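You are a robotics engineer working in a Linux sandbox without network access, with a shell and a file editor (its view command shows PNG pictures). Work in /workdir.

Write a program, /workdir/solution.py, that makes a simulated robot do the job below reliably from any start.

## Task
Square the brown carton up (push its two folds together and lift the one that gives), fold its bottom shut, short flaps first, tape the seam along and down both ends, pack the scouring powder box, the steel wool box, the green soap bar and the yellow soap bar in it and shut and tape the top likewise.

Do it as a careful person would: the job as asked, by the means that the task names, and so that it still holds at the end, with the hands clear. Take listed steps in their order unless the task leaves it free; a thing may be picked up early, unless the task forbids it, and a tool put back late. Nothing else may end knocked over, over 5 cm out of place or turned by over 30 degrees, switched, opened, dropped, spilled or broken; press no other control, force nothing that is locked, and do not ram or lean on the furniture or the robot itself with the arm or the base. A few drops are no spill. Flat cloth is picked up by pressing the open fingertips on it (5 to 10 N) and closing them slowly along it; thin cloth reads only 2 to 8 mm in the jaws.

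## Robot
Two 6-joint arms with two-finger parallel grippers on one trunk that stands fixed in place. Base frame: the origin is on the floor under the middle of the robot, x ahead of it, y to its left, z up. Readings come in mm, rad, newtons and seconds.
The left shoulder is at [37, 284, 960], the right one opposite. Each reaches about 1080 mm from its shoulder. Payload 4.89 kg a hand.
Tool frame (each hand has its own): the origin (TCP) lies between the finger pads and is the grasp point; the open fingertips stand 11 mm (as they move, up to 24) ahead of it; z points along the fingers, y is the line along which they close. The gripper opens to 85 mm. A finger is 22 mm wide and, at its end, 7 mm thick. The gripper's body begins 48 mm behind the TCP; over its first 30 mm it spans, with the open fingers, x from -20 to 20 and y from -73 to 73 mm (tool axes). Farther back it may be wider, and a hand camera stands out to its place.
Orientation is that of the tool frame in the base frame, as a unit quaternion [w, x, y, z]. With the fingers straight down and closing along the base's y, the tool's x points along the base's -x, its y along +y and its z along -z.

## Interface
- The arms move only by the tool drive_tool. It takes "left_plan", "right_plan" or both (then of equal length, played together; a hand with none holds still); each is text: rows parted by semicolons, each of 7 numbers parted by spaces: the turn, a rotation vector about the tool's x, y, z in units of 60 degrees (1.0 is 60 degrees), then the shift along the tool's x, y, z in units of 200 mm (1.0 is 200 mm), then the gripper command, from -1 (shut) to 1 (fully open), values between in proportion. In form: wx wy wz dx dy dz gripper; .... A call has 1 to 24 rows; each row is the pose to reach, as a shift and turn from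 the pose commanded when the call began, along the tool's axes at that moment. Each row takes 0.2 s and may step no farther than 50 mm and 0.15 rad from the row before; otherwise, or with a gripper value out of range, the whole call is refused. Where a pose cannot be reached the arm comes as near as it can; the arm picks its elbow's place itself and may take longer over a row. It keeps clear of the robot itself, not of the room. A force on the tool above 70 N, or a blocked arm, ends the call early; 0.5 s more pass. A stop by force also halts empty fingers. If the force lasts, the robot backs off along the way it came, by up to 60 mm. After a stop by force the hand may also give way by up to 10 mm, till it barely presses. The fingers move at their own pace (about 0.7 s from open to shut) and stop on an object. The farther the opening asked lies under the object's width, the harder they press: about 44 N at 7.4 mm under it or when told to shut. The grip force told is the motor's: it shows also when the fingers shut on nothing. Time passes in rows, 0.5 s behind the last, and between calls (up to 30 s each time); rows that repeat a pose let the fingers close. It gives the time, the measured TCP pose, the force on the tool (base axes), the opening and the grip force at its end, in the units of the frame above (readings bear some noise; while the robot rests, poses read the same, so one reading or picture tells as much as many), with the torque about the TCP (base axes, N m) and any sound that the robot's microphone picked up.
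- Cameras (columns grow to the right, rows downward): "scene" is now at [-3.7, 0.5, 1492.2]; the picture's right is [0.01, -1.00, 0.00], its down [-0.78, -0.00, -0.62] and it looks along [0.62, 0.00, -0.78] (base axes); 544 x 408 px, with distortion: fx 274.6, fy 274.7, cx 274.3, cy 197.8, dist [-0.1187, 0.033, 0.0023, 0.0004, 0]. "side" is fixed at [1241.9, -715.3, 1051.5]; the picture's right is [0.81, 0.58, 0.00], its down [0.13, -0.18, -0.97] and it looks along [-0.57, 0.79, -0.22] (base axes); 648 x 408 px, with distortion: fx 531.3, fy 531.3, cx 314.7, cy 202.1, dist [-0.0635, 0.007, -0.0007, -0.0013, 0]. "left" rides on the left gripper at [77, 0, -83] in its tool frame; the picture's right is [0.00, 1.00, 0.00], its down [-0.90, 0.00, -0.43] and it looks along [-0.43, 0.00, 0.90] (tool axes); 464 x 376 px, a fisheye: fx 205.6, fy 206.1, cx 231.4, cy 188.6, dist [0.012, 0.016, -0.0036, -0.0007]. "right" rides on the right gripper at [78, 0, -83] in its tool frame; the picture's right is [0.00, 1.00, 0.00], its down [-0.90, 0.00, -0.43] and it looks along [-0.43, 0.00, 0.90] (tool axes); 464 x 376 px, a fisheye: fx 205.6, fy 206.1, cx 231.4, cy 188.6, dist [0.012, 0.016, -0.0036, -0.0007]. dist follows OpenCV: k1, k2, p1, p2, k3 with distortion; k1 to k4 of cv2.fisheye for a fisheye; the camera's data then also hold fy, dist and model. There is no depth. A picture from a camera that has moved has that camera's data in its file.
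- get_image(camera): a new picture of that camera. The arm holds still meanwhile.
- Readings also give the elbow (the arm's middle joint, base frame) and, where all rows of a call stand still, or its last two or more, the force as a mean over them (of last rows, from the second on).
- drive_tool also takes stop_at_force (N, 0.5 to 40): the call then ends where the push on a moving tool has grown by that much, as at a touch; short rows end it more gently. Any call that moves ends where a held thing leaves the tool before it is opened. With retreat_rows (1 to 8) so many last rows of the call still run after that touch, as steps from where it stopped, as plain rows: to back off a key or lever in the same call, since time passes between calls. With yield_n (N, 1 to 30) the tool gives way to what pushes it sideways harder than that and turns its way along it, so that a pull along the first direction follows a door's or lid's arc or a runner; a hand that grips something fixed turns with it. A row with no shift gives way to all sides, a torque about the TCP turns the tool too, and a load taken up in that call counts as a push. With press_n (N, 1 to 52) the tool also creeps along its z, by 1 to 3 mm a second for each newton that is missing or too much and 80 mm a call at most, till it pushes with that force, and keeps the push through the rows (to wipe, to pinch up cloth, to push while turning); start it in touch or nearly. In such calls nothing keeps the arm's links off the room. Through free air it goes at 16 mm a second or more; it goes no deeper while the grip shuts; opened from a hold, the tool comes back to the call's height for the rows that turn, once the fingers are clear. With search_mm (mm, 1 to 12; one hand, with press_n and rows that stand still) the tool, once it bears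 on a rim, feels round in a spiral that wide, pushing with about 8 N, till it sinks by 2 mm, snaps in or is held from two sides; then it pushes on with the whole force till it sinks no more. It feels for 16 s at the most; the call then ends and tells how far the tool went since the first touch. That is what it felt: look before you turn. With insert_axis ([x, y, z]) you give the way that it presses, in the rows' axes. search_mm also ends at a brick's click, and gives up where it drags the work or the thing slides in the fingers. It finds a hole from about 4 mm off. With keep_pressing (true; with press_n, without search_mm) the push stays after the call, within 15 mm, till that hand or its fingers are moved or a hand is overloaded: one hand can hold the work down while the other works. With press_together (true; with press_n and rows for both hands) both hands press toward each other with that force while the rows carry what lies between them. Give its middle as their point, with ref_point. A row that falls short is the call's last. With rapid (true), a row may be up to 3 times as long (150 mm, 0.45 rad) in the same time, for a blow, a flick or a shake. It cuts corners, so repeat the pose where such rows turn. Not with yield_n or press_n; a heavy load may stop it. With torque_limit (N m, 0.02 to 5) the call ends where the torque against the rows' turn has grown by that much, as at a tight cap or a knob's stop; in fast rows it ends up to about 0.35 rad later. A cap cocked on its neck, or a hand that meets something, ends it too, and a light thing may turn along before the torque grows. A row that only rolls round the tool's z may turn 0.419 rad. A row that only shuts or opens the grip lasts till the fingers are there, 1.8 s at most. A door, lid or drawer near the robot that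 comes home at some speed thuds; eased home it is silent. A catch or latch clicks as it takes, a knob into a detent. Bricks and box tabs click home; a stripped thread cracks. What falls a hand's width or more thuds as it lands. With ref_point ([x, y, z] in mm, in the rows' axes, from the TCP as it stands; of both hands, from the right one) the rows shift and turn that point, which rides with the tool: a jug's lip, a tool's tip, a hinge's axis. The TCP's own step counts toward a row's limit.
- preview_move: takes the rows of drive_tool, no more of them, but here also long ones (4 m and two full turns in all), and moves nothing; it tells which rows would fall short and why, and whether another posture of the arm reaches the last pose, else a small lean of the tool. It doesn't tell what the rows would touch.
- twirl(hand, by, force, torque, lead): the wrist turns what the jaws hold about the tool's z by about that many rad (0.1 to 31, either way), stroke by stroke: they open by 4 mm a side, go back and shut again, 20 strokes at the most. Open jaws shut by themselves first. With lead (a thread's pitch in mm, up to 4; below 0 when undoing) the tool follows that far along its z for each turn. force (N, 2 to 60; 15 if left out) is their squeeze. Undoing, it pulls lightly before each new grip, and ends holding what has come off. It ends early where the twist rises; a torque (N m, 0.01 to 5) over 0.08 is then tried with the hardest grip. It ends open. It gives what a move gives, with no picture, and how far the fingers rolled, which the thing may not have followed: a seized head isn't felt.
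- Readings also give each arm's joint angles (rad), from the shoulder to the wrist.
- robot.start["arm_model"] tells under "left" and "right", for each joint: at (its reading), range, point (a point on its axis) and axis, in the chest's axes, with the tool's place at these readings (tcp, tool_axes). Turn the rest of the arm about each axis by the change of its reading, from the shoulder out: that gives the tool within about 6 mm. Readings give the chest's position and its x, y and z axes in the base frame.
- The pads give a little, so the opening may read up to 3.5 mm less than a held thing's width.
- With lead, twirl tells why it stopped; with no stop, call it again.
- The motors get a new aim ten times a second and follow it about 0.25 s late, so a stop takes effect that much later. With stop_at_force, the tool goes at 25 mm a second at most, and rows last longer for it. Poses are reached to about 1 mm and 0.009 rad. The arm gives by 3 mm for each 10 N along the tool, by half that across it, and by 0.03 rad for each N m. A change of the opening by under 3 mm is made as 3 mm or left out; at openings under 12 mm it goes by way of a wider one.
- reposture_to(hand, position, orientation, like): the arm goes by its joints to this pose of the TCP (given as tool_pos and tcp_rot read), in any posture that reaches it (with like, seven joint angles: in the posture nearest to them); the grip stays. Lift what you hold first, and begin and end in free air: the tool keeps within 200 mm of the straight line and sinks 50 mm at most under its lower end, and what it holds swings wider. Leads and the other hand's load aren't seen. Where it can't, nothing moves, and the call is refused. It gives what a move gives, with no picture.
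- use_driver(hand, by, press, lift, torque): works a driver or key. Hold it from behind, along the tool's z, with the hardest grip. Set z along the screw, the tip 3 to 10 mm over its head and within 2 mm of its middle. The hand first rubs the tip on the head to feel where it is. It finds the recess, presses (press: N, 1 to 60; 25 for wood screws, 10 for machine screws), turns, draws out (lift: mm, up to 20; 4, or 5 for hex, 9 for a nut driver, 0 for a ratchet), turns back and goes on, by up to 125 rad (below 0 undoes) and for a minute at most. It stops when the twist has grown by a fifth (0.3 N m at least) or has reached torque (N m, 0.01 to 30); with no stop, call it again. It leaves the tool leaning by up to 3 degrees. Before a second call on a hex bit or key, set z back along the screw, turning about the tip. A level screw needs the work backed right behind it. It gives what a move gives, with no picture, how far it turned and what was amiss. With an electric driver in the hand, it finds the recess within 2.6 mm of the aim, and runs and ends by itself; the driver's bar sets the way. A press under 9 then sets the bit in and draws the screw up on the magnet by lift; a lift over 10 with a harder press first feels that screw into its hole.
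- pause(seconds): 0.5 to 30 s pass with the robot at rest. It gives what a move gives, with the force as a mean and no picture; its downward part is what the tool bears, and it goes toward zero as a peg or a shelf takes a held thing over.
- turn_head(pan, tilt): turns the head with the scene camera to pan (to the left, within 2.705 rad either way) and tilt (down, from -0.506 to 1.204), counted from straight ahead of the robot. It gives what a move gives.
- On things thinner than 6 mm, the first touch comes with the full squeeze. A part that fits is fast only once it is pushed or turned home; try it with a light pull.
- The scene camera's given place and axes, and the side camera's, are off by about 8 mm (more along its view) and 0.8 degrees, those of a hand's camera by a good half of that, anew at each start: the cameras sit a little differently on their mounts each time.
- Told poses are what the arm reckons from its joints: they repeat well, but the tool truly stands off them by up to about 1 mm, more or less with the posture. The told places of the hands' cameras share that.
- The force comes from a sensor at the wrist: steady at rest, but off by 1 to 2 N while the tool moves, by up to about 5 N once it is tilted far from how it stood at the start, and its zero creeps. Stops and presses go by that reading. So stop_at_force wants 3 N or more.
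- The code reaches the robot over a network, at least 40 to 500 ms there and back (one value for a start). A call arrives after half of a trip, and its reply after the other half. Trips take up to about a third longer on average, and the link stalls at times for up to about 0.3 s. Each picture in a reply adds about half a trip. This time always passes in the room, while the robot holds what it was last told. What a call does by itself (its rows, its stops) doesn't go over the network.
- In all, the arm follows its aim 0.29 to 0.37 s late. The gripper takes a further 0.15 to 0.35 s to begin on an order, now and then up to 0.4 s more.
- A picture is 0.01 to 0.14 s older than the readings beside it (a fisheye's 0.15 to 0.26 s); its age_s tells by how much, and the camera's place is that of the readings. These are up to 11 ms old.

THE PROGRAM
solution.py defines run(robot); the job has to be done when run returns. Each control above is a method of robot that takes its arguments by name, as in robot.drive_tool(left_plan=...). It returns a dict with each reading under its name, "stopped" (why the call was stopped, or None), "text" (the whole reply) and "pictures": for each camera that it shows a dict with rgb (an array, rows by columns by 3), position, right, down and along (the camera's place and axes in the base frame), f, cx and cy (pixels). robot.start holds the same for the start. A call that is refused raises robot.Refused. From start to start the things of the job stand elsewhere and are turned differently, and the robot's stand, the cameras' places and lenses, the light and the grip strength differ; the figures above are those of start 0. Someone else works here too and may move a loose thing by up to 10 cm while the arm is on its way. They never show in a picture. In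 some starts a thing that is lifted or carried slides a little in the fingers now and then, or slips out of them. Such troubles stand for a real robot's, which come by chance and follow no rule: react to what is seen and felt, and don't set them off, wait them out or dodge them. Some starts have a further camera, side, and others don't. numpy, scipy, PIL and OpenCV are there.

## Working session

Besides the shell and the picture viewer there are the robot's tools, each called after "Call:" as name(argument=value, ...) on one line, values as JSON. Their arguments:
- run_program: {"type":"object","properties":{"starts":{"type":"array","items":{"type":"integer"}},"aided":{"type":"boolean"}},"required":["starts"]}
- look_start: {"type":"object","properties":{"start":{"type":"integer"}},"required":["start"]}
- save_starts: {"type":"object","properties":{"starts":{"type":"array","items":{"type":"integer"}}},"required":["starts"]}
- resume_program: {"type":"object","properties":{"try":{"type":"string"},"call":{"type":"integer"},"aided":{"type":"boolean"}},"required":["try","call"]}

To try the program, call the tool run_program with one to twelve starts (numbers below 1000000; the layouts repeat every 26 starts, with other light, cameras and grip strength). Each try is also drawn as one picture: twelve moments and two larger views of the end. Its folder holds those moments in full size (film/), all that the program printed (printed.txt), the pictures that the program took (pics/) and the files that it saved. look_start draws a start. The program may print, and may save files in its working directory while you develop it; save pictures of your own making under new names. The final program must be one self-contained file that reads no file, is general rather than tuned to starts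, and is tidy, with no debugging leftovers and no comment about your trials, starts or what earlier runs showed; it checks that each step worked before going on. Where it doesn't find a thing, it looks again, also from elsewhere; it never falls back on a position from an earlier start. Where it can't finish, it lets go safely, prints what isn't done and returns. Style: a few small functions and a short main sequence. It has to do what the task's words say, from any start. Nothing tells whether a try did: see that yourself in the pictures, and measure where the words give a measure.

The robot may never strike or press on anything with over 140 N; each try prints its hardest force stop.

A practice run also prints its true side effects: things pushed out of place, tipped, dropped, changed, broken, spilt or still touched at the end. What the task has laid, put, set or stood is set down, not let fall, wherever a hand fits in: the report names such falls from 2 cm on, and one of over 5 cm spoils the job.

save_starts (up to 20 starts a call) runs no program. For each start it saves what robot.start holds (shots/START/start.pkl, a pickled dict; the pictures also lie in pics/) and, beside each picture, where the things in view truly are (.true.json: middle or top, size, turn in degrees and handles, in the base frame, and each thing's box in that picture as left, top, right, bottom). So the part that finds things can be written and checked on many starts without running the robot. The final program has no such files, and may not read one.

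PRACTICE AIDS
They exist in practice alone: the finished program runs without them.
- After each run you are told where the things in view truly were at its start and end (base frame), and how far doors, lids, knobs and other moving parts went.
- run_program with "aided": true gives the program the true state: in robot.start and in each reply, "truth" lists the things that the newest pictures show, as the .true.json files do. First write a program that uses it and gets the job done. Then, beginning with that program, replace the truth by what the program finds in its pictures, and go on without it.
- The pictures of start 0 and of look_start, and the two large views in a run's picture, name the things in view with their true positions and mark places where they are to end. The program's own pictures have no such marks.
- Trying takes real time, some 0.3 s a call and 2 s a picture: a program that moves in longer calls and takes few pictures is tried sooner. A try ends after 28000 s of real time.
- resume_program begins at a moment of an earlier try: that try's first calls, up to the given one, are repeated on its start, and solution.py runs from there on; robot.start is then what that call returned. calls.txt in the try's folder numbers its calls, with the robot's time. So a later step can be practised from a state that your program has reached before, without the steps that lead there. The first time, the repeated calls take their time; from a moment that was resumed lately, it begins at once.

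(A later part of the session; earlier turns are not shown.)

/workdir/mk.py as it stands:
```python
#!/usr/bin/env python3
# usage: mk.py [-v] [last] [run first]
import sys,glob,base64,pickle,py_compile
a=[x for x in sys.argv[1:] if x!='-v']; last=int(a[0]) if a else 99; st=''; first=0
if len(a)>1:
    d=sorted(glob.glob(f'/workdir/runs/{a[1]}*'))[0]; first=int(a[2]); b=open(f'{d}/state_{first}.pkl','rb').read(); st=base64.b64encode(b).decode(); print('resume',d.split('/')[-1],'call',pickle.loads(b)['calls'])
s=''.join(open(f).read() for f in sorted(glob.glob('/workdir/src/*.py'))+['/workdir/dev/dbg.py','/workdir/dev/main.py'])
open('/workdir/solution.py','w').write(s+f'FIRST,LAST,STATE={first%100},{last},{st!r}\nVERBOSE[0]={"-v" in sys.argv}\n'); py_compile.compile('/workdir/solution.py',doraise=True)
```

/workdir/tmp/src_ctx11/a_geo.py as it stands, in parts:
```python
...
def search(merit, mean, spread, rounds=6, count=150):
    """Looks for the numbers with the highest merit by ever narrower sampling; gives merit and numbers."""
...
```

View /workdir/runs/073_start126/film.png

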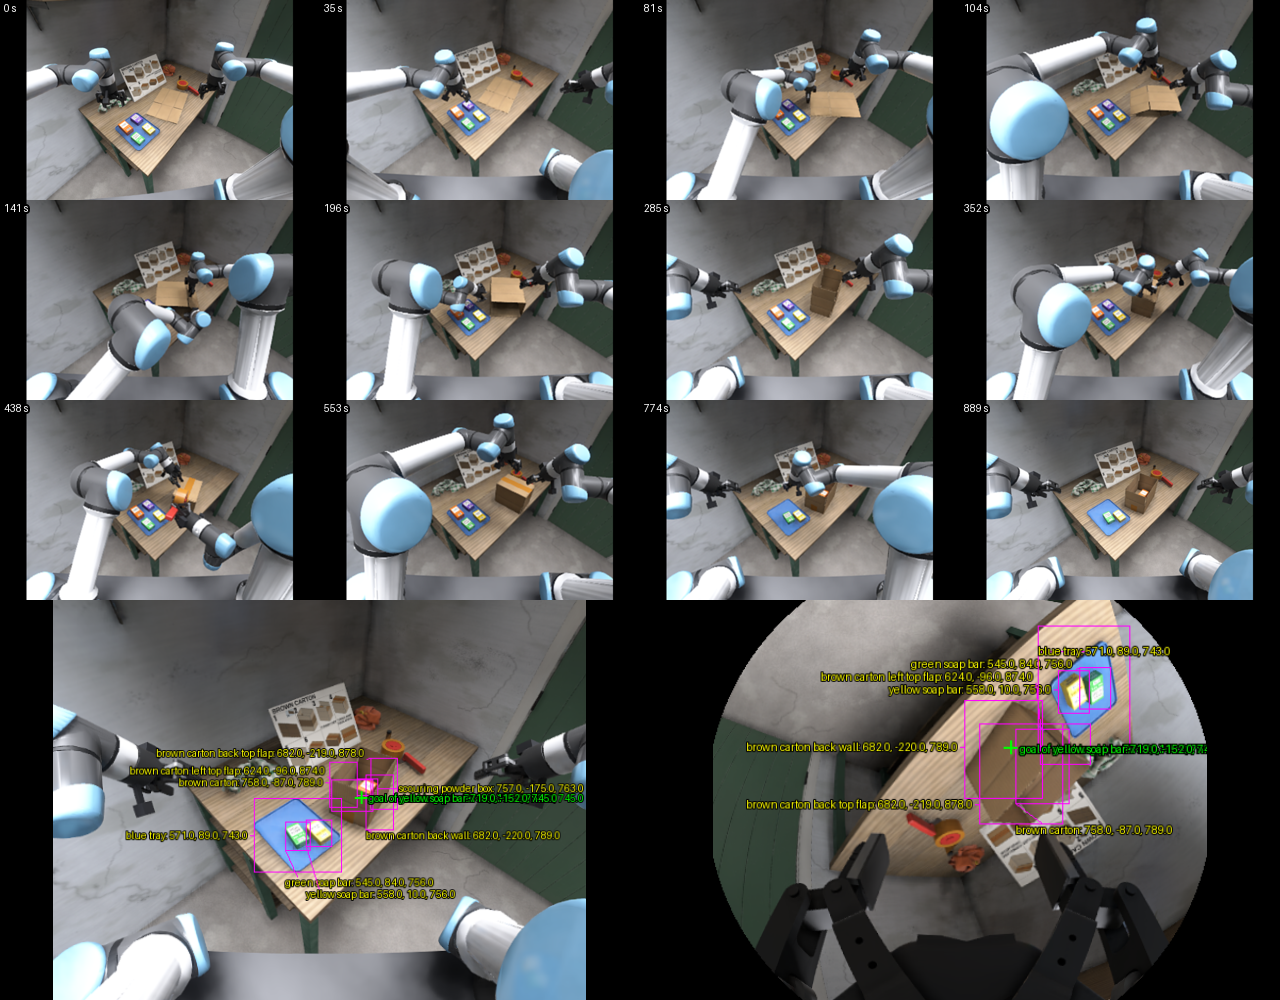

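View /workdir/runs/073_start113/film.png

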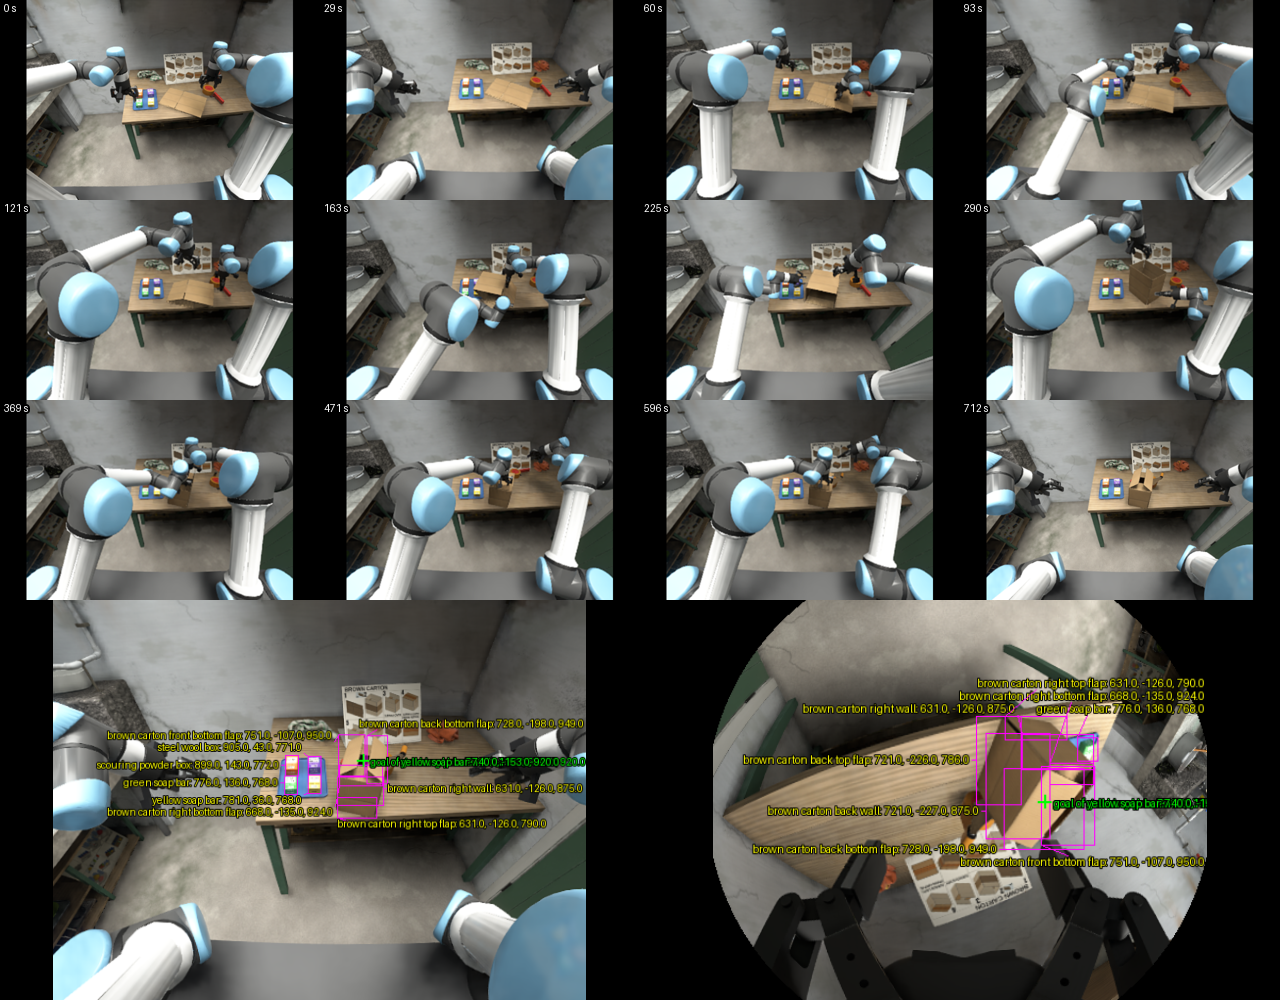

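```bash
cd /workdir && cp solution.py tmp/final_073.py && ./mk.py
```

```text
(no output)
```

Call:
run_program(starts=[126,113,114], aided=true)

```text
start 126: the program ran to its end; ended at 1041 s after 419 calls; force stops 0; side effects: none; picture: runs/074_start126/film.png
truly, at the start (base frame, mm): brown carton middle [747.0, -137.0, 739.0], turned -28.0 degrees; scouring powder box middle [583.0, 168.0, 760.0], turned -49.0 degrees; brown carton inside top [726.0, -176.0, 815.0], turned -28.0 degrees; steel wool box middle [651.0, 94.0, 759.0], turned -45.0 degrees; green soap bar middle [491.0, 85.0, 756.0], turned -46.0 degrees; yellow soap bar middle [559.0, 11.0, 756.0], turned -51.0 degrees; blue tray middle [571.0, 89.0, 743.0], turned -48.0 degrees; brown carton left bottom flap middle [676.0, -195.0, 745.0], turned to 0.0 degrees (shut 90.0, open 0.0); brown carton front bottom flap middle [705.0, -215.0, 739.0], turned to 0.0 degrees (shut 90.0, open 0.0); brown carton left wall middle [716.0, -120.0, 745.0], turned to 2.0 degrees (shut 90.0, open 0.0); brown carton back bottom flap middle [837.0, -286.0, 748.0], turned to 0.0 degrees (shut 90.0, open 0.0); brown carton left top flap middle [756.0, -45.0, 745.0], turned to 0.0 degrees (shut 90.0, open 0.0); checked towel middle [855.0, 305.0, 762.0], its own corners [[819.0, 397.0, 738.0], [854.0, 291.0, 738.0], [898.0, 203.0, 738.0], [896.0, 384.0, 738.0]], 23% lying open
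truly, at the end (base frame, mm): brown carton middle [683.0, -219.0, 789.0], turned 150.0 degrees; scouring powder box middle [754.0, -174.0, 763.0], turned -121.0 degrees; brown carton inside top [722.0, -153.0, 745.0], turned 150.0 degrees; steel wool box middle [669.0, -125.0, 762.0], turned 59.0 degrees; green soap bar middle [765.0, -180.0, 797.0], turned -121.0 degrees; yellow soap bar middle [672.0, -127.0, 795.0], turned 59.0 degrees; brown carton front top flap middle [702.0, -186.0, 840.0], turned to 90.2 degrees (shut 90.0, open 0.0); brown carton right top flap middle [657.0, -114.0, 836.0], turned to 89.9 degrees (shut 90.0, open 0.0); blue tray middle [571.0, 89.0, 743.0], turned -48.0 degrees
truly, parts that move: brown carton left bottom flap turns from 90 (shut) to 0 (open) degrees: 0 at the start, 0 to 98.5 on the way, 89.7 at the end; brown carton front bottom flap turns from 90 (shut) to 0 (open) degrees: 0 at the start, 0 to 90.3 on the way, 90 at the end; brown carton left wall turns from 90 (shut) to 0 (open) degrees: 2 at the start, 2 to 135 on the way, 88.4 at the end; brown carton back bottom flap turns from 90 (shut) to 0 (open) degrees: 0 at the start, 0 to 90.4 on the way, 90 at the end; brown carton left top flap turns from 90 (shut) to 0 (open) degrees: 0 at the start, 0 to 91.7 on the way, 89.9 at the end; brown carton back wall turns from 90 (shut) to 0 (open) degrees: 178 at the start, 45 to 178 on the way, 91.6 at the end; brown carton back top flap turns from 90 (shut) to 0 (open) degrees: 0 at the start, -1.1 to 90.4 on the way, 90.2 at the end; brown carton right top flap turns from 90 (shut) to 0 (open) degrees: -0 at the start, -0 to 98.8 on the way, 89.9 at the end
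ALL DONE t=1041

start 113: the program ran to its end; ended at 1231 s after 425 calls; force stops 0; side effects: none; picture: runs/074_start113/film.png
truly, at the start (base frame, mm): brown carton middle [837.0, -180.0, 751.0], turned -119.0 degrees; scouring powder box middle [899.0, 143.0, 772.0], turned -88.0 degrees; brown carton inside top [798.0, -158.0, 827.0], turned -119.0 degrees; steel wool box middle [905.0, 43.0, 771.0], turned -84.0 degrees; green soap bar middle [776.0, 136.0, 768.0], turned -85.0 degrees; yellow soap bar middle [781.0, 36.0, 768.0], turned -90.0 degrees; brown carton right bottom flap middle [672.0, -300.0, 753.0], turned to -0.0 degrees (shut 90.0, open 0.0); brown carton back bottom flap middle [686.0, -267.0, 760.0], turned to 0.0 degrees (shut 90.0, open 0.0); brown carton back wall middle [764.0, -311.0, 760.0], turned to 178.0 degrees (shut 90.0, open 0.0); brown carton back top flap middle [841.0, -354.0, 760.0], turned to 0.0 degrees (shut 90.0, open 0.0); brown carton front bottom flap middle [759.0, -136.0, 751.0], turned to 0.0 degrees (shut 90.0, open 0.0); red tape gun middle [881.0, -524.0, 778.0], turned 15.0 degrees; brown carton left bottom flap middle [780.0, -108.0, 757.0], turned to 0.0 degrees (shut 90.0, open 0.0); brown carton left wall middle [854.0, -149.0, 757.0], turned to 2.0 degrees (shut 90.0, open 0.0); brown carton front top flap middle [914.0, -223.0, 751.0], turned to 0.0 degrees (shut 90.0, open 0.0); brown carton left top flap middle [928.0, -190.0, 757.0], turned to 0.0 degrees (shut 90.0, open 0.0)
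truly, at the end (base frame, mm): brown carton middle [718.0, -223.0, 801.0], turned 154.0 degrees; scouring powder box middle [793.0, -173.0, 775.0], turned -116.0 degrees; brown carton inside top [751.0, -154.0, 757.0], turned 154.0 degrees; steel wool box middle [698.0, -129.0, 774.0], turned 64.0 degrees; green soap bar middle [797.0, -177.0, 809.0], turned -116.0 degrees; yellow soap bar middle [710.0, -133.0, 808.0], turned 63.0 degrees; brown carton front top flap middle [734.0, -189.0, 852.0], turned to 90.2 degrees (shut 90.0, open 0.0); brown carton right top flap middle [685.0, -122.0, 848.0], turned to 90.0 degrees (shut 90.0, open 0.0)
truly, parts that move: brown carton right bottom flap turns from 90 (shut) to 0 (open) degrees: -0 at the start, -0.2 to 92.9 on the way, 89.7 at the end; brown carton back bottom flap turns from 90 (shut) to 0 (open) degrees: 0 at the start, -0.4 to 90.3 on the way, 90 at the end; brown carton back wall turns from 90 (shut) to 0 (open) degrees: 178 at the start, 45 to 178 on the way, 90.3 at the end; brown carton back top flap turns from 90 (shut) to 0 (open) degrees: 0 at the start, -0.8 to 90.4 on the way, 90.3 at the end; brown carton front bottom flap turns from 90 (shut) to 0 (open) degrees: 0 at the start, 0 to 90.3 on the way, 90 at the end; brown carton left bottom flap turns from 90 (shut) to 0 (open) degrees: 0 at the start, 0 to 96.9 on the way, 89.7 at the end; brown carton left wall turns from 90 (shut) to 0 (open) degrees: 2 at the start, 2 to 135 on the way, 89.7 at the end; brown carton front top flap turns from 90 (shut) to 0 (open) degrees: 0 at the start, 0 to 90.3 on the way, 90.2 at the end
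ALL DONE t=1230

start 114: the program ran to its end; ended at 1067 s after 449 calls; force stops 0; side effects: none; picture: runs/074_start114/film.png
truly, at the start (base frame, mm): brown carton middle [706.0, -158.0, 752.0], turned -83.0 degrees; scouring powder box middle [884.0, 152.0, 773.0], turned -92.0 degrees; brown carton inside top [662.0, -164.0, 828.0], turned -83.0 degrees; steel wool box middle [882.0, 52.0, 772.0], turned -88.0 degrees; green soap bar middle [760.0, 154.0, 769.0], turned -89.0 degrees; yellow soap bar middle [758.0, 54.0, 769.0], turned -94.0 degrees; blue tray middle [821.0, 103.0, 756.0], turned -91.0 degrees; brown carton front bottom flap middle [618.0, -169.0, 752.0], turned to 0.0 degrees (shut 90.0, open 0.0); brown carton back bottom flap middle [636.0, -318.0, 761.0], turned to 0.0 degrees (shut 90.0, open 0.0); brown carton left bottom flap middle [618.0, -134.0, 758.0], turned to 0.0 degrees (shut 90.0, open 0.0); brown carton right bottom flap middle [644.0, -352.0, 754.0], turned to -0.0 degrees (shut 90.0, open 0.0); brown carton left wall middle [702.0, -123.0, 758.0], turned to 2.0 degrees (shut 90.0, open 0.0); brown carton back wall middle [724.0, -307.0, 761.0], turned to 178.0 degrees (shut 90.0, open 0.0); brown carton left top flap middle [786.0, -113.0, 758.0], turned to 0.0 degrees (shut 90.0, open 0.0); brown carton right wall middle [729.0, -342.0, 754.0], turned to 2.0 degrees (shut 90.0, open 0.0); brown carton front top flap middle [794.0, -147.0, 752.0], turned to 0.0 degrees (shut 90.0, open 0.0)
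truly, at the end (base frame, mm): brown carton middle [690.0, -225.0, 802.0], turned 155.0 degrees; scouring powder box middle [763.0, -176.0, 776.0], turned -115.0 degrees; brown carton inside top [722.0, -155.0, 758.0], turned 155.0 degrees; steel wool box middle [670.0, -133.0, 775.0], turned 65.0 degrees; green soap bar middle [768.0, -181.0, 810.0], turned -116.0 degrees; yellow soap bar middle [676.0, -134.0, 808.0], turned 64.0 degrees; brown carton front top flap middle [706.0, -190.0, 853.0], turned to 90.2 degrees (shut 90.0, open 0.0); brown carton right top flap middle [655.0, -124.0, 849.0], turned to 90.0 degrees (shut 90.0, open 0.0); brown carton right wall middle [620.0, -108.0, 802.0], turned to 89.6 degrees (shut 90.0, open 0.0)
truly, parts that move: brown carton front bottom flap turns from 90 (shut) to 0 (open) degrees: 0 at the start, 0 to 90.3 on the way, 90 at the end; brown carton back bottom flap turns from 90 (shut) to 0 (open) degrees: 0 at the start, -0.6 to 90.5 on the way, 90 at the end; brown carton left bottom flap turns from 90 (shut) to 0 (open) degrees: 0 at the start, 0 to 98 on the way, 89.7 at the end; brown carton right bottom flap turns from 90 (shut) to 0 (open) degrees: -0 at the start, -0 to 93.4 on the way, 89.7 at the end; brown carton left wall turns from 90 (shut) to 0 (open) degrees: 2 at the start, 2 to 135 on the way, 89.6 at the end; brown carton back wall turns from 90 (shut) to 0 (open) degrees: 178 at the start, 45 to 178 on the way, 90.4 at the end; brown carton left top flap turns from 90 (shut) to 0 (open) degrees: 0 at the start, 0 to 92 on the way, 90 at the end; brown carton right wall turns from 90 (shut) to 0 (open) degrees: 2 at the start, 2 to 135 on the way, 89.6 at the end
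Trying again, since the gun slipped out of the hand.
   RETRY 351 the gun slipped out of the hand
ALL DONE t=1067
```

```bash
cd /workdir && python3 - <<'E'
import re,glob
for d in sorted(glob.glob('runs/0[67][0-9]*/log.txt')):
    t=open(d).read(); out=[]
    for k in range(11,15):
        m=re.search(r'STEP %d .*?(?=STEP|\Z)'%k,t,re.S)
        if not m: continue
        L=[l for l in m.group(0).splitlines() if l.startswith('#') and 'F[' in l]
        for i,l in enumerate(L):
            g=re.search(r'F\[(.*?)\] w([\d.]+)g(\d+)',l)
            if g and i+1<len(L):
                f=lambda l:float(re.search(r'F\[(.*?)\]',l).group(1).split()[2])
                gs=[int(x) for l2 in L for x in re.findall(r'\dg(\d+)',l2)]
                out.append('w%s g%s(%d) W%.1f'%(g.group(2),g.group(3),min(gs),f(L[i-1])-f(L[i+1]))); break
    gun=re.findall(r'w21\.\dg(\d+)',t)
    if out: print(d[5:17],gun[:1],' | '.join(out), re.findall(r'RETRY \d+ the (.*) slipped',t))
E
ls runs/073_start126 runs/073_start126/pics | tail -75 | tr '\n' ' '; sed -n 245,364p runs/073_start126/calls.txt | awk '{printf "%s:%s%s ", $1, $2, substr($4,1,1)}'
```

```text
062_start20/ [] w55 g5(4) W2.4 | w55 g4(4) W1.8 | w52 g5(5) W2.6 | w52 g5(5) W2.8 []
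062_start21/ [] w54 g10(10) W3.0 | w55 g7(6) W0.6 | w52 g19(19) W2.4 | w52 g19(18) W1.8 []
062_start22/ [] w55 g6(5) W0.7 | w54 g4(4) W1.1 | w52 g18(17) W2.1 | w52 g18(17) W1.3 []
062_start23/ [] w55 g6(5) W2.1 | w55 g4(4) W0.8 | w52 g3(3) W2.8 | w52 g4(4) W3.6 []
062_start24/ [] w55 g7(6) W2.1 | w54 g6(5) W0.9 | w52 g19(19) W2.6 | w52 g20(20) W1.3 []
062_start25/ [] w55 g5(5) W1.9 | w54 g4(4) W1.7 | w52 g18(17) W2.6 | w52 g18(17) W1.5 []
062_start36/ [] w54 g10(10) W2.5 | w54 g9(9) W1.3 []
062_start44/ [] w55 g5(4) W2.9 | w55 g6(5) W1.5 []
062_start45/ [] w55 g6(6) W3.2 | w54 g6(6) W1.1 | w52 g19(19) W2.1 | w52 g19(19) W1.1 []
064_start53/ [] w54.3 g7(6) W2.4 | w54.3 g5(4) W0.7 | w52.1 g19(19) W1.6 | w52.1 g19(19) W2.1 []
064_start58/ [] w54.8 g7(7) W2.4 | w54.4 g6(6) W1.5 | w52.0 g18(18) W0.9 | w52.0 g18(18) W2.8 ['green soap bar', 'gun']
064_start61/ [] w54.9 g7(7) W2.8 | w54.3 g6(6) W0.9 | w52.1 g19(19) W2.3 | w52.1 g19(19) W2.3 []
064_start62/ [] w54.4 g10(9) W2.7 | w54.4 g8(7) W1.2 | w51.8 g17(17) W1.7 | w51.8 g18(17) W2.1 ['gun', 'gun']
064_start63/ [] w54.5 g7(7) W3.6 | w54.5 g6(6) W1.4 | w51.9 g18(18) W1.7 | w51.9 g17(17) W2.4 []
064_start68/ ['20'] w54.8 g4(4) W1.7 | w54.8 g4(4) W0.4 | w52.2 g6(5) W1.9 | w52.2 g5(5) W2.9 ['gun']
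064_start70/ [] w54.3 g6(6) W2.5 | w54.3 g6(4) W1.1 | w52.0 g17(17) W2.0 | w52.0 g18(18) W1.9 ['steel wool box']
064_start72/ [] w54.7 g6(6) W2.8 | w54.4 g5(5) W0.1 | w51.8 g18(18) W2.2 | w51.8 g18(18) W2.1 ['steel wool box']
064_start73/ ['21'] w54.8 g6(4) W2.0 | w54.8 g4(4) W0.8 | w52.2 g5(5) W2.0 | w52.2 g5(5) W1.8 []
064_start75/ [] w54.4 g8(8) W2.4 | w54.4 g6(5) W1.0 | w52.0 g18(18) W1.4 | w52.0 g18(17) W2.5 []
064_start77/ [] w54.9 g4(4) W2.7 | w54.9 g4(4) W0.6 | w52.0 g18(18) W3.3 | w52.0 g18(18) W2.1 []
069_start102 [] w54.7 g5(5) W2.7 | w54.7 g7(6) W0.8 | w52.1 g17(17) W1.7 | w52.1 g18(18) W1.8 []
069_start79/ [] w54.4 g8(8) W1.9 | w54.4 g7(6) W1.0 | w51.8 g20(19) W2.7 | w51.8 g20(20) W2.2 []
069_start81/ [] w54.7 g7(6) W3.0 | w54.4 g6(6) W1.5 | w52.0 g19(19) W1.3 | w52.0 g19(19) W1.9 []
069_start84/ [] w54.4 g8(8) W3.4 | w54.8 g7(6) W1.5 | w52.4 g16(16) W3.3 | w52.0 g17(16) W1.4 []
069_start87/ [] w54.7 g8(8) W2.8 | w54.7 g6(6) W0.5 | w52.0 g17(17) W2.4 | w52.4 g19(19) W2.8 ['gun']
069_start88/ [] w54.9 g8(7) W1.9 | w54.2 g5(5) W1.0 | w52.1 g17(17) W1.4 | w52.1 g18(18) W2.1 []
069_start89/ ['40'] w54.3 g10(10) W2.9 | w54.3 g7(6) W1.9 | w51.9 g20(19) W1.4 | w51.9 g19(19) W2.1 []
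069_start93/ [] w54.9 g7(6) W1.7 | w54.9 g5(4) W1.0 | w52.1 g18(18) W2.4 | w52.1 g19(18) W2.6 []
069_start96/ [] w54.7 g8(8) W3.0 | w54.4 g6(6) W0.8 | w52.4 g18(17) W1.5 | w52.0 g18(18) W2.6 []
069_start97/ [] w54.7 g6(6) W3.0 | w54.5 g5(5) W0.8 | w51.9 g18(18) W2.3 | w51.9 g19(18) W2.3 []
069_start99/ [] w54.8 g8(7) W2.5 | w54.8 g5(4) W-0.2 | w52.0 g19(19) W1.7 | w52.0 g20(19) W1.9 []
071_start100 [] w54.8 g8(8) W2.3 | w54.4 g7(6) W0.9 | w52.0 g20(19) W2.0 | w52.0 g19(19) W1.8 []
071_start104 [] w54.8 g5(4) W2.2 | w55.2 g5(4) W0.8 | w52.0 g5(5) W1.2 | w52.0 g5(5) W1.5 []
071_start117 [] w54.8 g7(6) W2.5 | w54.5 g5(5) W0.7 | w52.1 g18(17) W1.5 | w52.1 g18(18) W1.9 []
071_start80/ ['42'] w54.4 g11(10) W2.5 | w54.7 g8(7) W0.9 | w52.0 g20(20) W1.9 | w52.0 g20(20) W2.3 []
071_start82/ [] w54.9 g5(5) W2.1 | w54.9 g4(4) W0.1 | w52.0 g18(18) W1.9 | w52.0 g18(18) W1.2 []
071_start83/ [] w54.9 g6(5) W3.4 | w54.3 g5(4) W0.4 | w52.1 g18(18) W2.6 | w52.1 g17(17) W0.8 []
071_start85/ [] w54.7 g5(4) W3.6 | w54.7 g5(3) W0.8 | w52.0 g18(18) W2.8 | w52.4 g18(17) W2.6 []
071_start86/ [] w54.9 g7(6) W2.2 | w54.9 g6(5) W1.8 | w52.0 g18(18) W2.1 | w52.0 g18(18) W2.3 []
071_start90/ [] w54.7 g5(4) W2.7 | w54.7 g4(4) W1.5 | w52.0 g4(4) W2.4 | w52.0 g4(4) W2.1 []
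071_start92/ [] w54.9 g7(6) W2.5 | w54.9 g5(4) W0.9 | w52.1 g19(18) W1.3 | w52.1 g19(18) W2.1 []
071_start95/ [] w54.4 g6(5) W3.1 | w54.7 g4(4) W1.1 | w51.8 g4(3) W2.1 | w51.8 g4(3) W2.7 []
071_start98/ [] w54.3 g7(7) W2.9 | w54.3 g6(5) W0.5 | w52.0 g20(20) W1.8 | w52.0 g20(20) W1.6 []
074_start113 [] w54.7 g7(7) W3.5 | w54.5 g5(5) W1.2 | w52.0 g19(19) W1.8 | w52.0 g17(17) W2.3 []
074_start114 [] w54.8 g5(5) W2.8 | w54.8 g4(4) W1.1 | w52.5 g6(4) W2.6 | w52.1 g6(4) W2.1 ['gun']
074_start126 [] w54.8 g5(5) W2.5 | w54.8 g4(4) W0.9 | w52.0 g6(5) W1.6 | w52.0 g6(5) W2.1 []
265_left.png 268_right.json 268_right.png 270_left.json 270_left.png 272_right.json 272_right.png 274_left.json 274_left.png 277_right.json 277_right.png 284_left.json 284_left.png 285_right.json 285_right.png 295_left.json 295_left.png 297_right.json 297_right.png 299_right.json 299_right.png 301_left.json 301_left.png 303_right.json 303_right.png 305_left.json 305_left.png 308_right.json 308_right.png 316_left.json 316_left.png 317_right.json 317_right.png 323_right.json 323_right.png 325_left.json 325_left.png 328_right.json 328_right.png 330_left.json 330_left.png 333_right.json 333_right.png 346_left.json 346_left.png 350_right.json 350_right.png 352_left.json 352_left.png 355_right.json 355_right.png 366_left.json 366_left.png 368_right.json 368_right.png 371_left.json 371_left.png 373_left.json 373_left.png 380_left.json 380_left.png 382_right.json 382_right.png 384_left.json 384_left.png 387_right.json 387_right.png 398_left.json 398_left.png 400_right.json 400_right.png 402_left.json 402_left.png 404_left.json 404_left.png 245:654.0d 246:655.4d 247:656.3d 248:657.2d 249:659.0d 250:659.9d 251:660.8d 252:663.8d 253:663.8g 254:666.0d 255:666.1g 256:669.6d 257:669.7g 258:671.2d 259:671.2g 260:673.4d 261:673.5g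 262:677.0d 263:677.1g 264:680.4d 265:685.8d 266:685.9g 267:687.5d 268:690.0d 269:692.0d 270:693.9d 271:700.0d 272:703.6d 273:703.7g 274:703.8g 275:708.3d 276:709.2d 277:718.4d 278:720.1d 279:722.6d 280:722.6g 281:725.7d 282:725.8g 283:730.0d 284:730.0g 285:734.4d 286:734.4g 287:737.3d 288:740.1d 289:740.1g 290:741.7d 291:744.2d 292:750.3d 293:752.2d 294:756.0d 295:757.3d 296:758.2d 297:759.2d 298:760.9d 299:761.8d 300:762.7d 301:768.2d 302:768.3g 303:773.8d 304:776.1d 305:776.2g 306:780.3d 307:780.4g 308:783.5d 309:788.6d 310:788.6g 311:790.2d 312:792.7d 313:794.0d 314:795.0d 315:795.9d 316:797.6d 317:798.5d 318:800.0d 319:804.0d 320:810.2d 321:810.3g 322:812.8d 323:812.9g 324:816.7d 325:816.8g 326:820.3d 327:820.4g 328:821.9d 329:824.2d 330:825.9d 331:826.8d 332:828.3d 333:831.1d 334:831.1g 335:832.1d 336:832.2g 337:836.0d 338:836.0g 339:839.1d 340:844.5d 341:844.5g 342:846.2d 343:848.5d 344:849.8d 345:850.7d 346:851.6d 347:853.3d 348:854.2d 349:855.7d 350:862.2d 351:862.3g 352:867.2d 353:867.3g 354:872.1d 355:872.2g 356:875.7d 357:875.7g 358:877.4d 359:879.5d 360:881.6d 361:882.6d 362:884.1d 363:886.5d 364:888.8d 
```

```bash
cd /workdir && sed -n 222,252p runs/073_start126/calls.txt | awk '{printf "%s:%s%s ", $1, $2, substr($4,1,1)}'; echo; awk '/STEP 11/,/STEP 12/' runs/074_start126/log.txt | cut -c1-130; cat > solution.py <<'E'
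def run(robot):
    r = robot.start
    print({k: v for k, v in r.items() if any(w in k for w in ('time', 'tool_pos', 'gripper', 'wrist_force', 'stopped', 'heard'))})
E
```

```text
222:606.8d 223:608.3d 224:613.9d 225:614.0g 226:618.9d 227:619.0g 228:621.5d 229:621.6g 230:622.6d 231:622.6g 232:626.8d 233:626.8g 234:629.7d 235:632.8d 236:632.9g 237:634.4d 238:636.9d 239:638.7d 240:640.6d 241:646.5d 242:649.2d 243:649.2g 244:649.4g 245:654.0d 246:655.4d 247:656.3d 248:657.2d 249:659.0d 250:659.9d 251:660.8d 252:663.8d 
STEP 11 pack the scouring powder box call 217 t=583
#218 t=586 | l1 [ 662 -103 1124] F[-0.1  0.8  0.1] w85.2  
#219 look left
#220 t=587 | r1 [ 564 -212 1084] F[-1.2 -0.1 -0.3] w85.2  
#221 look right
   carton 0.88 [ 719. -154.  790.] corner 88.2 88.3 e [-4. -2.  1.] babo=90 frbo=90 ribo=90
#222 t=592 | l9 [557 184 967] F[-0.1  0.7  0.7] w85.2  
#223 look left
   find scouring powder box 0.72 (582 166 40.5) e(1 -2 -0.5)
   best_grasp right x-5 lean15
#224 t=595 | l6 [ 440  330 1090] F[-0.3  2.1  0.6] w85.2  
#225 t=598 | r11 [582 166 842] F[-0.3 -0.3 -0.3] w75.2  
#226 look right
   find scouring powder box 0.75 (584 169 40.6) e(-0 1 -0.4)
   best_grasp right x-5 lean15
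#227 t=599 | r1 [584 169 817] F[-0.4 -0.1  0. ] w75.2  
#228 t=602 | r2 [583 168 772] F[-0.7 -0.5  0.2] w75.2  
#229 t=604 | r3 [583 168 772] F[ 0.1 -1.2  0.6] w54.8g5  
#230 t=605 | r6 [583 168 821] F[-0.2  0.1 -2.3] w54.8g5  
#231 t=611 | r11 [ 760 -172  974] F[-0.9  0.3 -0.9] w54.8g5  
#232 t=615 | l10 [ 589  -39 1081] F[-1.1  1.8  0.7] w85.2  
#233 look left
#234 look right
   carton 0.82 [ 720. -153.  790.] corner 87.4 88.3 e [-3. -0.  1.] babo=90 frbo=90 lebo=90
#235 t=620 | l10 [ 440  331 1090] F[-0.8  2.   1.2] w85.2  
#236 t=621 | r1 [ 760 -171  979] F[-0.5 -0.2 -1.8] w54.8g5  
#237 t=630 | r5 [ 757 -174  776] F[ 0.  -0.4 -1.3] w54.8g5 touch 
   lower_good -0.8
#238 t=631 | r3 [ 757 -174  776] F[-0.3 -0.1  0.6] w64.4  
#239 t=634 | r8 [ 755 -176  973] F[-0.5 -0.5  0.7] w64.4  
#240 look right
   find_good 0.83
STEP 12 pack the steel wool box call 240 t=634
```

Call:
resume_program(try="073_start126", call=245)

```text
start 126: the program ran to its end; ended at 654 s after 0 calls; force stops 0; side effects: powder box is still touched; picture: runs/075_start126/film.png
truly, at the start (base frame, mm): brown carton middle [747.0, -137.0, 739.0], turned -28.0 degrees; scouring powder box middle [583.0, 168.0, 760.0], turned -49.0 degrees; brown carton inside top [726.0, -176.0, 815.0], turned -28.0 degrees; steel wool box middle [651.0, 94.0, 759.0], turned -45.0 degrees; green soap bar middle [491.0, 85.0, 756.0], turned -46.0 degrees; yellow soap bar middle [559.0, 11.0, 756.0], turned -51.0 degrees; blue tray middle [571.0, 89.0, 743.0], turned -48.0 degrees; brown carton left bottom flap middle [676.0, -195.0, 745.0], turned to 0.0 degrees (shut 90.0, open 0.0); brown carton front bottom flap middle [705.0, -215.0, 739.0], turned to 0.0 degrees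 (shut 90.0, open 0.0); brown carton left wall middle [716.0, -120.0, 745.0], turned to 2.0 degrees (shut 90.0, open 0.0); brown carton back bottom flap middle [837.0, -286.0, 748.0], turned to 0.0 degrees (shut 90.0, open 0.0); brown carton left top flap middle [756.0, -45.0, 745.0], turned to 0.0 degrees (shut 90.0, open 0.0); checked towel middle [855.0, 305.0, 762.0], its own corners [[819.0, 397.0, 738.0], [854.0, 291.0, 738.0], [898.0, 203.0, 738.0], [896.0, 384.0, 738.0]], 23% lying open
truly, at the end (base frame, mm): brown carton middle [757.0, -87.0, 789.0], turned -31.0 degrees; scouring powder box middle [754.0, -176.0, 963.0], turned -121.0 degrees; brown carton inside top [718.0, -153.0, 745.0], turned -31.0 degrees; steel wool box middle [651.0, 94.0, 759.0], turned -45.0 degrees; green soap bar middle [491.0, 85.0, 756.0], turned -46.0 degrees; yellow soap bar middle [559.0, 11.0, 756.0], turned -51.0 degrees; brown carton right top flap middle [815.0, -211.0, 874.0], turned to 1.2 degrees (shut 90.0, open 0.0); brown carton back top flap middle [682.0, -220.0, 878.0], turned to 1.2 degrees (shut 90.0, open 0.0); brown carton front top flap middle [757.0, -88.0, 878.0], turned to 0.8 degrees (shut 90.0, open 0.0); brown carton left top flap middle [623.0, -97.0, 874.0], turned to 0.0 degrees (shut 90.0, open 0.0); brown carton right wall middle [815.0, -211.0, 789.0], turned to 88.7 degrees (shut 90.0, open 0.0); brown carton back wall middle [681.0, -221.0, 789.0], turned to 91.3 degrees (shut 90.0, open 0.0); brown carton right bottom flap middle [782.0, -192.0, 742.0], turned to 89.9 degrees (shut 90.0, open 0.0); brown carton left wall middle [623.0, -97.0, 789.0], turned to 88.7 degrees (shut 90.0, open 0.0); brown carton back bottom flap middle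 [701.0, -188.0, 739.0], turned to 90.2 degrees (shut 90.0, open 0.0); brown carton front bottom flap middle [738.0, -120.0, 739.0], turned to 90.2 degrees (shut 90.0, open 0.0)
truly, parts that move: brown carton left bottom flap turns from 90 (shut) to 0 (open) degrees: 0 at the start, 0 to 98.2 on the way, 89.9 at the end; brown carton front bottom flap turns from 90 (shut) to 0 (open) degrees: 0 at the start, 0 to 90.3 on the way, 90.2 at the end; brown carton left wall turns from 90 (shut) to 0 (open) degrees: 2 at the start, 2 to 135 on the way, 88.7 at the end; brown carton back bottom flap turns from 90 (shut) to 0 (open) degrees: 0 at the start, -0.2 to 90.4 on the way, 90.2 at the end; brown carton left top flap turns from 90 (shut) to 0 (open) degrees: 0 at the start, 0 to 0 on the way, 0 at the end; brown carton back wall turns from 90 (shut) to 0 (open) degrees: 178 at the start, 45 to 178 on the way, 91.3 at the end; brown carton back top flap turns from 90 (shut) to 0 (open) degrees: 0 at the start, -1.2 to 1.5 on the way, 1.2 at the end; brown carton right top flap turns from 90 (shut) to 0 (open) degrees: -0 at the start, -0 to 1.2 on the way, 1.2 at the end
{'stopped': None, 'time': 654.0, 'left_tool_pos': [439.5, 329.7, 1089.7], 'left_wrist_force': [-0.9, 1.5, 1.0], 'left_gripper_width': 85.2, 'left_gripper_force': 0.1, 'right_tool_pos': [752.3, -174.9, 971.4], 'right_wrist_force': [-0.4, -0.1, -1.4], 'right_gripper_width': 54.8, 'right_gripper_force': 3.6}
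```

Call:
resume_program(try="073_start126", call=246)

```text
start 126: the program ran to its end; ended at 655 s after 0 calls; force stops 0; side effects: powder box is still touched; picture: runs/076_start126/film.png
truly, at the start (base frame, mm): brown carton middle [747.0, -137.0, 739.0], turned -28.0 degrees; scouring powder box middle [583.0, 168.0, 760.0], turned -49.0 degrees; brown carton inside top [726.0, -176.0, 815.0], turned -28.0 degrees; steel wool box middle [651.0, 94.0, 759.0], turned -45.0 degrees; green soap bar middle [491.0, 85.0, 756.0], turned -46.0 degrees; yellow soap bar middle [559.0, 11.0, 756.0], turned -51.0 degrees; blue tray middle [571.0, 89.0, 743.0], turned -48.0 degrees; brown carton left bottom flap middle [676.0, -195.0, 745.0], turned to 0.0 degrees (shut 90.0, open 0.0); brown carton front bottom flap middle [705.0, -215.0, 739.0], turned to 0.0 degrees (shut 90.0, open 0.0); brown carton left wall middle [716.0, -120.0, 745.0], turned to 2.0 degrees (shut 90.0, open 0.0); brown carton back bottom flap middle [837.0, -286.0, 748.0], turned to 0.0 degrees (shut 90.0, open 0.0); brown carton left top flap middle [756.0, -45.0, 745.0], turned to 0.0 degrees (shut 90.0, open 0.0); checked towel middle [855.0, 305.0, 762.0], its own corners [[819.0, 397.0, 738.0], [854.0, 291.0, 738.0], [898.0, 203.0, 738.0], [896.0, 384.0, 738.0]], 23% lying open
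truly, at the end (base frame, mm): brown carton middle [757.0, -87.0, 789.0], turned -31.0 degrees; scouring powder box middle [754.0, -176.0, 963.0], turned -121.0 degrees; brown carton inside top [718.0, -153.0, 745.0], turned -31.0 degrees; steel wool box middle [651.0, 94.0, 759.0], turned -45.0 degrees; green soap bar middle [491.0, 85.0, 756.0], turned -46.0 degrees; yellow soap bar middle [559.0, 11.0, 756.0], turned -51.0 degrees; brown carton right top flap middle [815.0, -211.0, 874.0], turned to 1.2 degrees (shut 90.0, open 0.0); brown carton back top flap middle [682.0, -220.0, 878.0], turned to 1.2 degrees (shut 90.0, open 0.0); brown carton front top flap middle [757.0, -88.0, 878.0], turned to 0.8 degrees (shut 90.0, open 0.0); brown carton left top flap middle [623.0, -97.0, 874.0], turned to 0.0 degrees (shut 90.0, open 0.0); brown carton right wall middle [815.0, -211.0, 789.0], turned to 88.7 degrees (shut 90.0, open 0.0); brown carton back wall middle [681.0, -221.0, 789.0], turned to 91.3 degrees (shut 90.0, open 0.0); brown carton right bottom flap middle [782.0, -192.0, 742.0], turned to 89.9 degrees (shut 90.0, open 0.0); brown carton left wall middle [623.0, -97.0, 789.0], turned to 88.7 degrees (shut 90.0, open 0.0); brown carton back bottom flap middle [701.0, -188.0, 739.0], turned to 90.2 degrees (shut 90.0, open 0.0); brown carton front bottom flap middle [738.0, -120.0, 739.0], turned to 90.2 degrees (shut 90.0, open 0.0)
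truly, parts that move: brown carton left bottom flap turns from 90 (shut) to 0 (open) degrees: 0 at the start, 0 to 0 on the way, 0 at the end; brown carton front bottom flap turns from 90 (shut) to 0 (open) degrees: 0 at the start, 0 to 90.2 on the way, 90.2 at the end; brown carton left wall turns from 90 (shut) to 0 (open) degrees: 2 at the start, 2 to 88.7 on the way, 88.7 at the end; brown carton back bottom flap turns from 90 (shut) to 0 (open) degrees: 0 at the start, 0 to 90.2 on the way, 90.2 at the end; brown carton left top flap turns from 90 (shut) to 0 (open) degrees: 0 at the start, 0 to 0 on the way, 0 at the end; brown carton right top flap turns from 90 (shut) to 0 (open) degrees: 1.2 at the start, 1.2 to 1.2 on the way, 1.2 at the end; brown carton back top flap turns from 90 (shut) to 0 (open) degrees: 1.2 at the start, 1.2 to 1.2 on the way, 1.2 at the end; brown carton front top flap turns from 90 (shut) to 0 (open) degrees: 0.8 at the start, 0.8 to 0.8 on the way, 0.8 at the end
{'stopped': None, 'time': 655.4, 'left_tool_pos': [439.6, 329.5, 1089.7], 'left_wrist_force': [-0.7, 1.7, 1.0], 'left_gripper_width': 85.2, 'left_gripper_force': 0.1, 'right_tool_pos': [752.4, -174.8, 971.5], 'right_wrist_force': [-0.3, -0.2, -1.3], 'right_gripper_width': 54.8, 'right_gripper_force': 3.3}
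```

```bash
cd /workdir; cat > solution.py <<'E'
def run(robot):
    def grip(w):
        r = robot.drive_tool(right_plan='; '.join(['0 0 0 0 0 0 %.5f' % (w / 42.5 - 1)] * 3))
        return r['right_gripper_width'], r['right_gripper_force']
    for s in (2.5, 3, 3.5, 4, 4.5, 5, 5.5):
        print(s, grip(55 - s), grip(58))
E
```

```text
(no output)
```

Call:
resume_program(try="074_start126", call=228)

```text
start 126: the program ran to its end; ended at 625 s after 14 calls; force stops 0; side effects: none; picture: runs/077_start126/film.png
truly, at the start (base frame, mm): brown carton middle [747.0, -137.0, 739.0], turned -28.0 degrees; scouring powder box middle [583.0, 168.0, 760.0], turned -49.0 degrees; brown carton inside top [726.0, -176.0, 815.0], turned -28.0 degrees; steel wool box middle [651.0, 94.0, 759.0], turned -45.0 degrees; green soap bar middle [491.0, 85.0, 756.0], turned -46.0 degrees; yellow soap bar middle [559.0, 11.0, 756.0], turned -51.0 degrees; blue tray middle [571.0, 89.0, 743.0], turned -48.0 degrees; brown carton left bottom flap middle [676.0, -195.0, 745.0], turned to 0.0 degrees (shut 90.0, open 0.0); brown carton front bottom flap middle [705.0, -215.0, 739.0], turned to 0.0 degrees (shut 90.0, open 0.0); brown carton left wall middle [716.0, -120.0, 745.0], turned to 2.0 degrees (shut 90.0, open 0.0); brown carton back bottom flap middle [837.0, -286.0, 748.0], turned to 0.0 degrees (shut 90.0, open 0.0); brown carton left top flap middle [756.0, -45.0, 745.0], turned to 0.0 degrees (shut 90.0, open 0.0); checked towel middle [855.0, 305.0, 762.0], its own corners [[819.0, 397.0, 738.0], [854.0, 291.0, 738.0], [898.0, 203.0, 738.0], [896.0, 384.0, 738.0]], 23% lying open
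truly, at the end (base frame, mm): brown carton middle [687.0, -220.0, 789.0], turned 150.0 degrees; scouring powder box middle [583.0, 169.0, 760.0], turned -49.0 degrees; brown carton inside top [725.0, -154.0, 745.0], turned 150.0 degrees; steel wool box middle [651.0, 94.0, 759.0], turned -45.0 degrees; green soap bar middle [491.0, 85.0, 756.0], turned -46.0 degrees; yellow soap bar middle [559.0, 11.0, 756.0], turned -51.0 degrees; blue tray middle [571.0, 89.0, 743.0], turned -48.0 degrees; brown carton right wall middle [626.0, -97.0, 789.0], turned to 88.3 degrees (shut 90.0, open 0.0); brown carton right top flap middle [626.0, -97.0, 874.0], turned to -0.0 degrees (shut 90.0, open 0.0); checked towel middle [855.0, 305.0, 762.0], its own corners [[819.0, 397.0, 738.0], [854.0, 291.0, 738.0], [898.0, 203.0, 738.0], [896.0, 384.0, 738.0]], 23% lying open; brown carton back wall middle [759.0, -85.0, 789.0], turned to 91.7 degrees (shut 90.0, open 0.0); brown carton back top flap middle [759.0, -86.0, 878.0], turned to 1.2 degrees (shut 90.0, open 0.0); brown carton back bottom flap middle [740.0, -118.0, 739.0], turned to 90.2 degrees (shut 90.0, open 0.0); brown carton front bottom flap middle [706.0, -187.0, 739.0], turned to 90.2 degrees (shut 90.0, open 0.0); brown carton left bottom flap middle [786.0, -190.0, 742.0], turned to 89.9 degrees (shut 90.0, open 0.0); brown carton front top flap middle [687.0, -220.0, 878.0], turned to 0.8 degrees (shut 90.0, open 0.0)
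truly, parts that move: brown carton left bottom flap turns from 90 (shut) to 0 (open) degrees: 0 at the start, 0 to 98.5 on the way, 89.9 at the end; brown carton front bottom flap turns from 90 (shut) to 0 (open) degrees: 0 at the start, 0 to 90.3 on the way, 90.2 at the end; brown carton left wall turns from 90 (shut) to 0 (open) degrees: 2 at the start, 2 to 135 on the way, 88.3 at the end; brown carton back bottom flap turns from 90 (shut) to 0 (open) degrees: 0 at the start, 0 to 90.4 on the way, 90.2 at the end; brown carton left top flap turns from 90 (shut) to 0 (open) degrees: 0 at the start, 0 to 2.4 on the way, 1.1 at the end; brown carton back wall turns from 90 (shut) to 0 (open) degrees: 178 at the start, 45 to 178 on the way, 91.7 at the end; brown carton back top flap turns from 90 (shut) to 0 (open) degrees: 0 at the start, -1.1 to 1.4 on the way, 1.2 at the end; brown carton right top flap turns from 90 (shut) to 0 (open) degrees: -0 at the start, -0 to -0 on the way, -0 at the end
2.5 (54.8, 5.3) (57.6, 0.0)
3 (54.8, 5.7) (58.8, 0.1)
3.5 (54.8, 7.8) (58.4, 0.0)
4 (54.8, 7.7) (58.4, 0.1)
4.5 (54.8, 10.0) (58.4, 0.1)
5 (54.8, 10.5) (58.4, 0.1)
5.5 (54.4, 12.0) (58.0, 0.0)
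```

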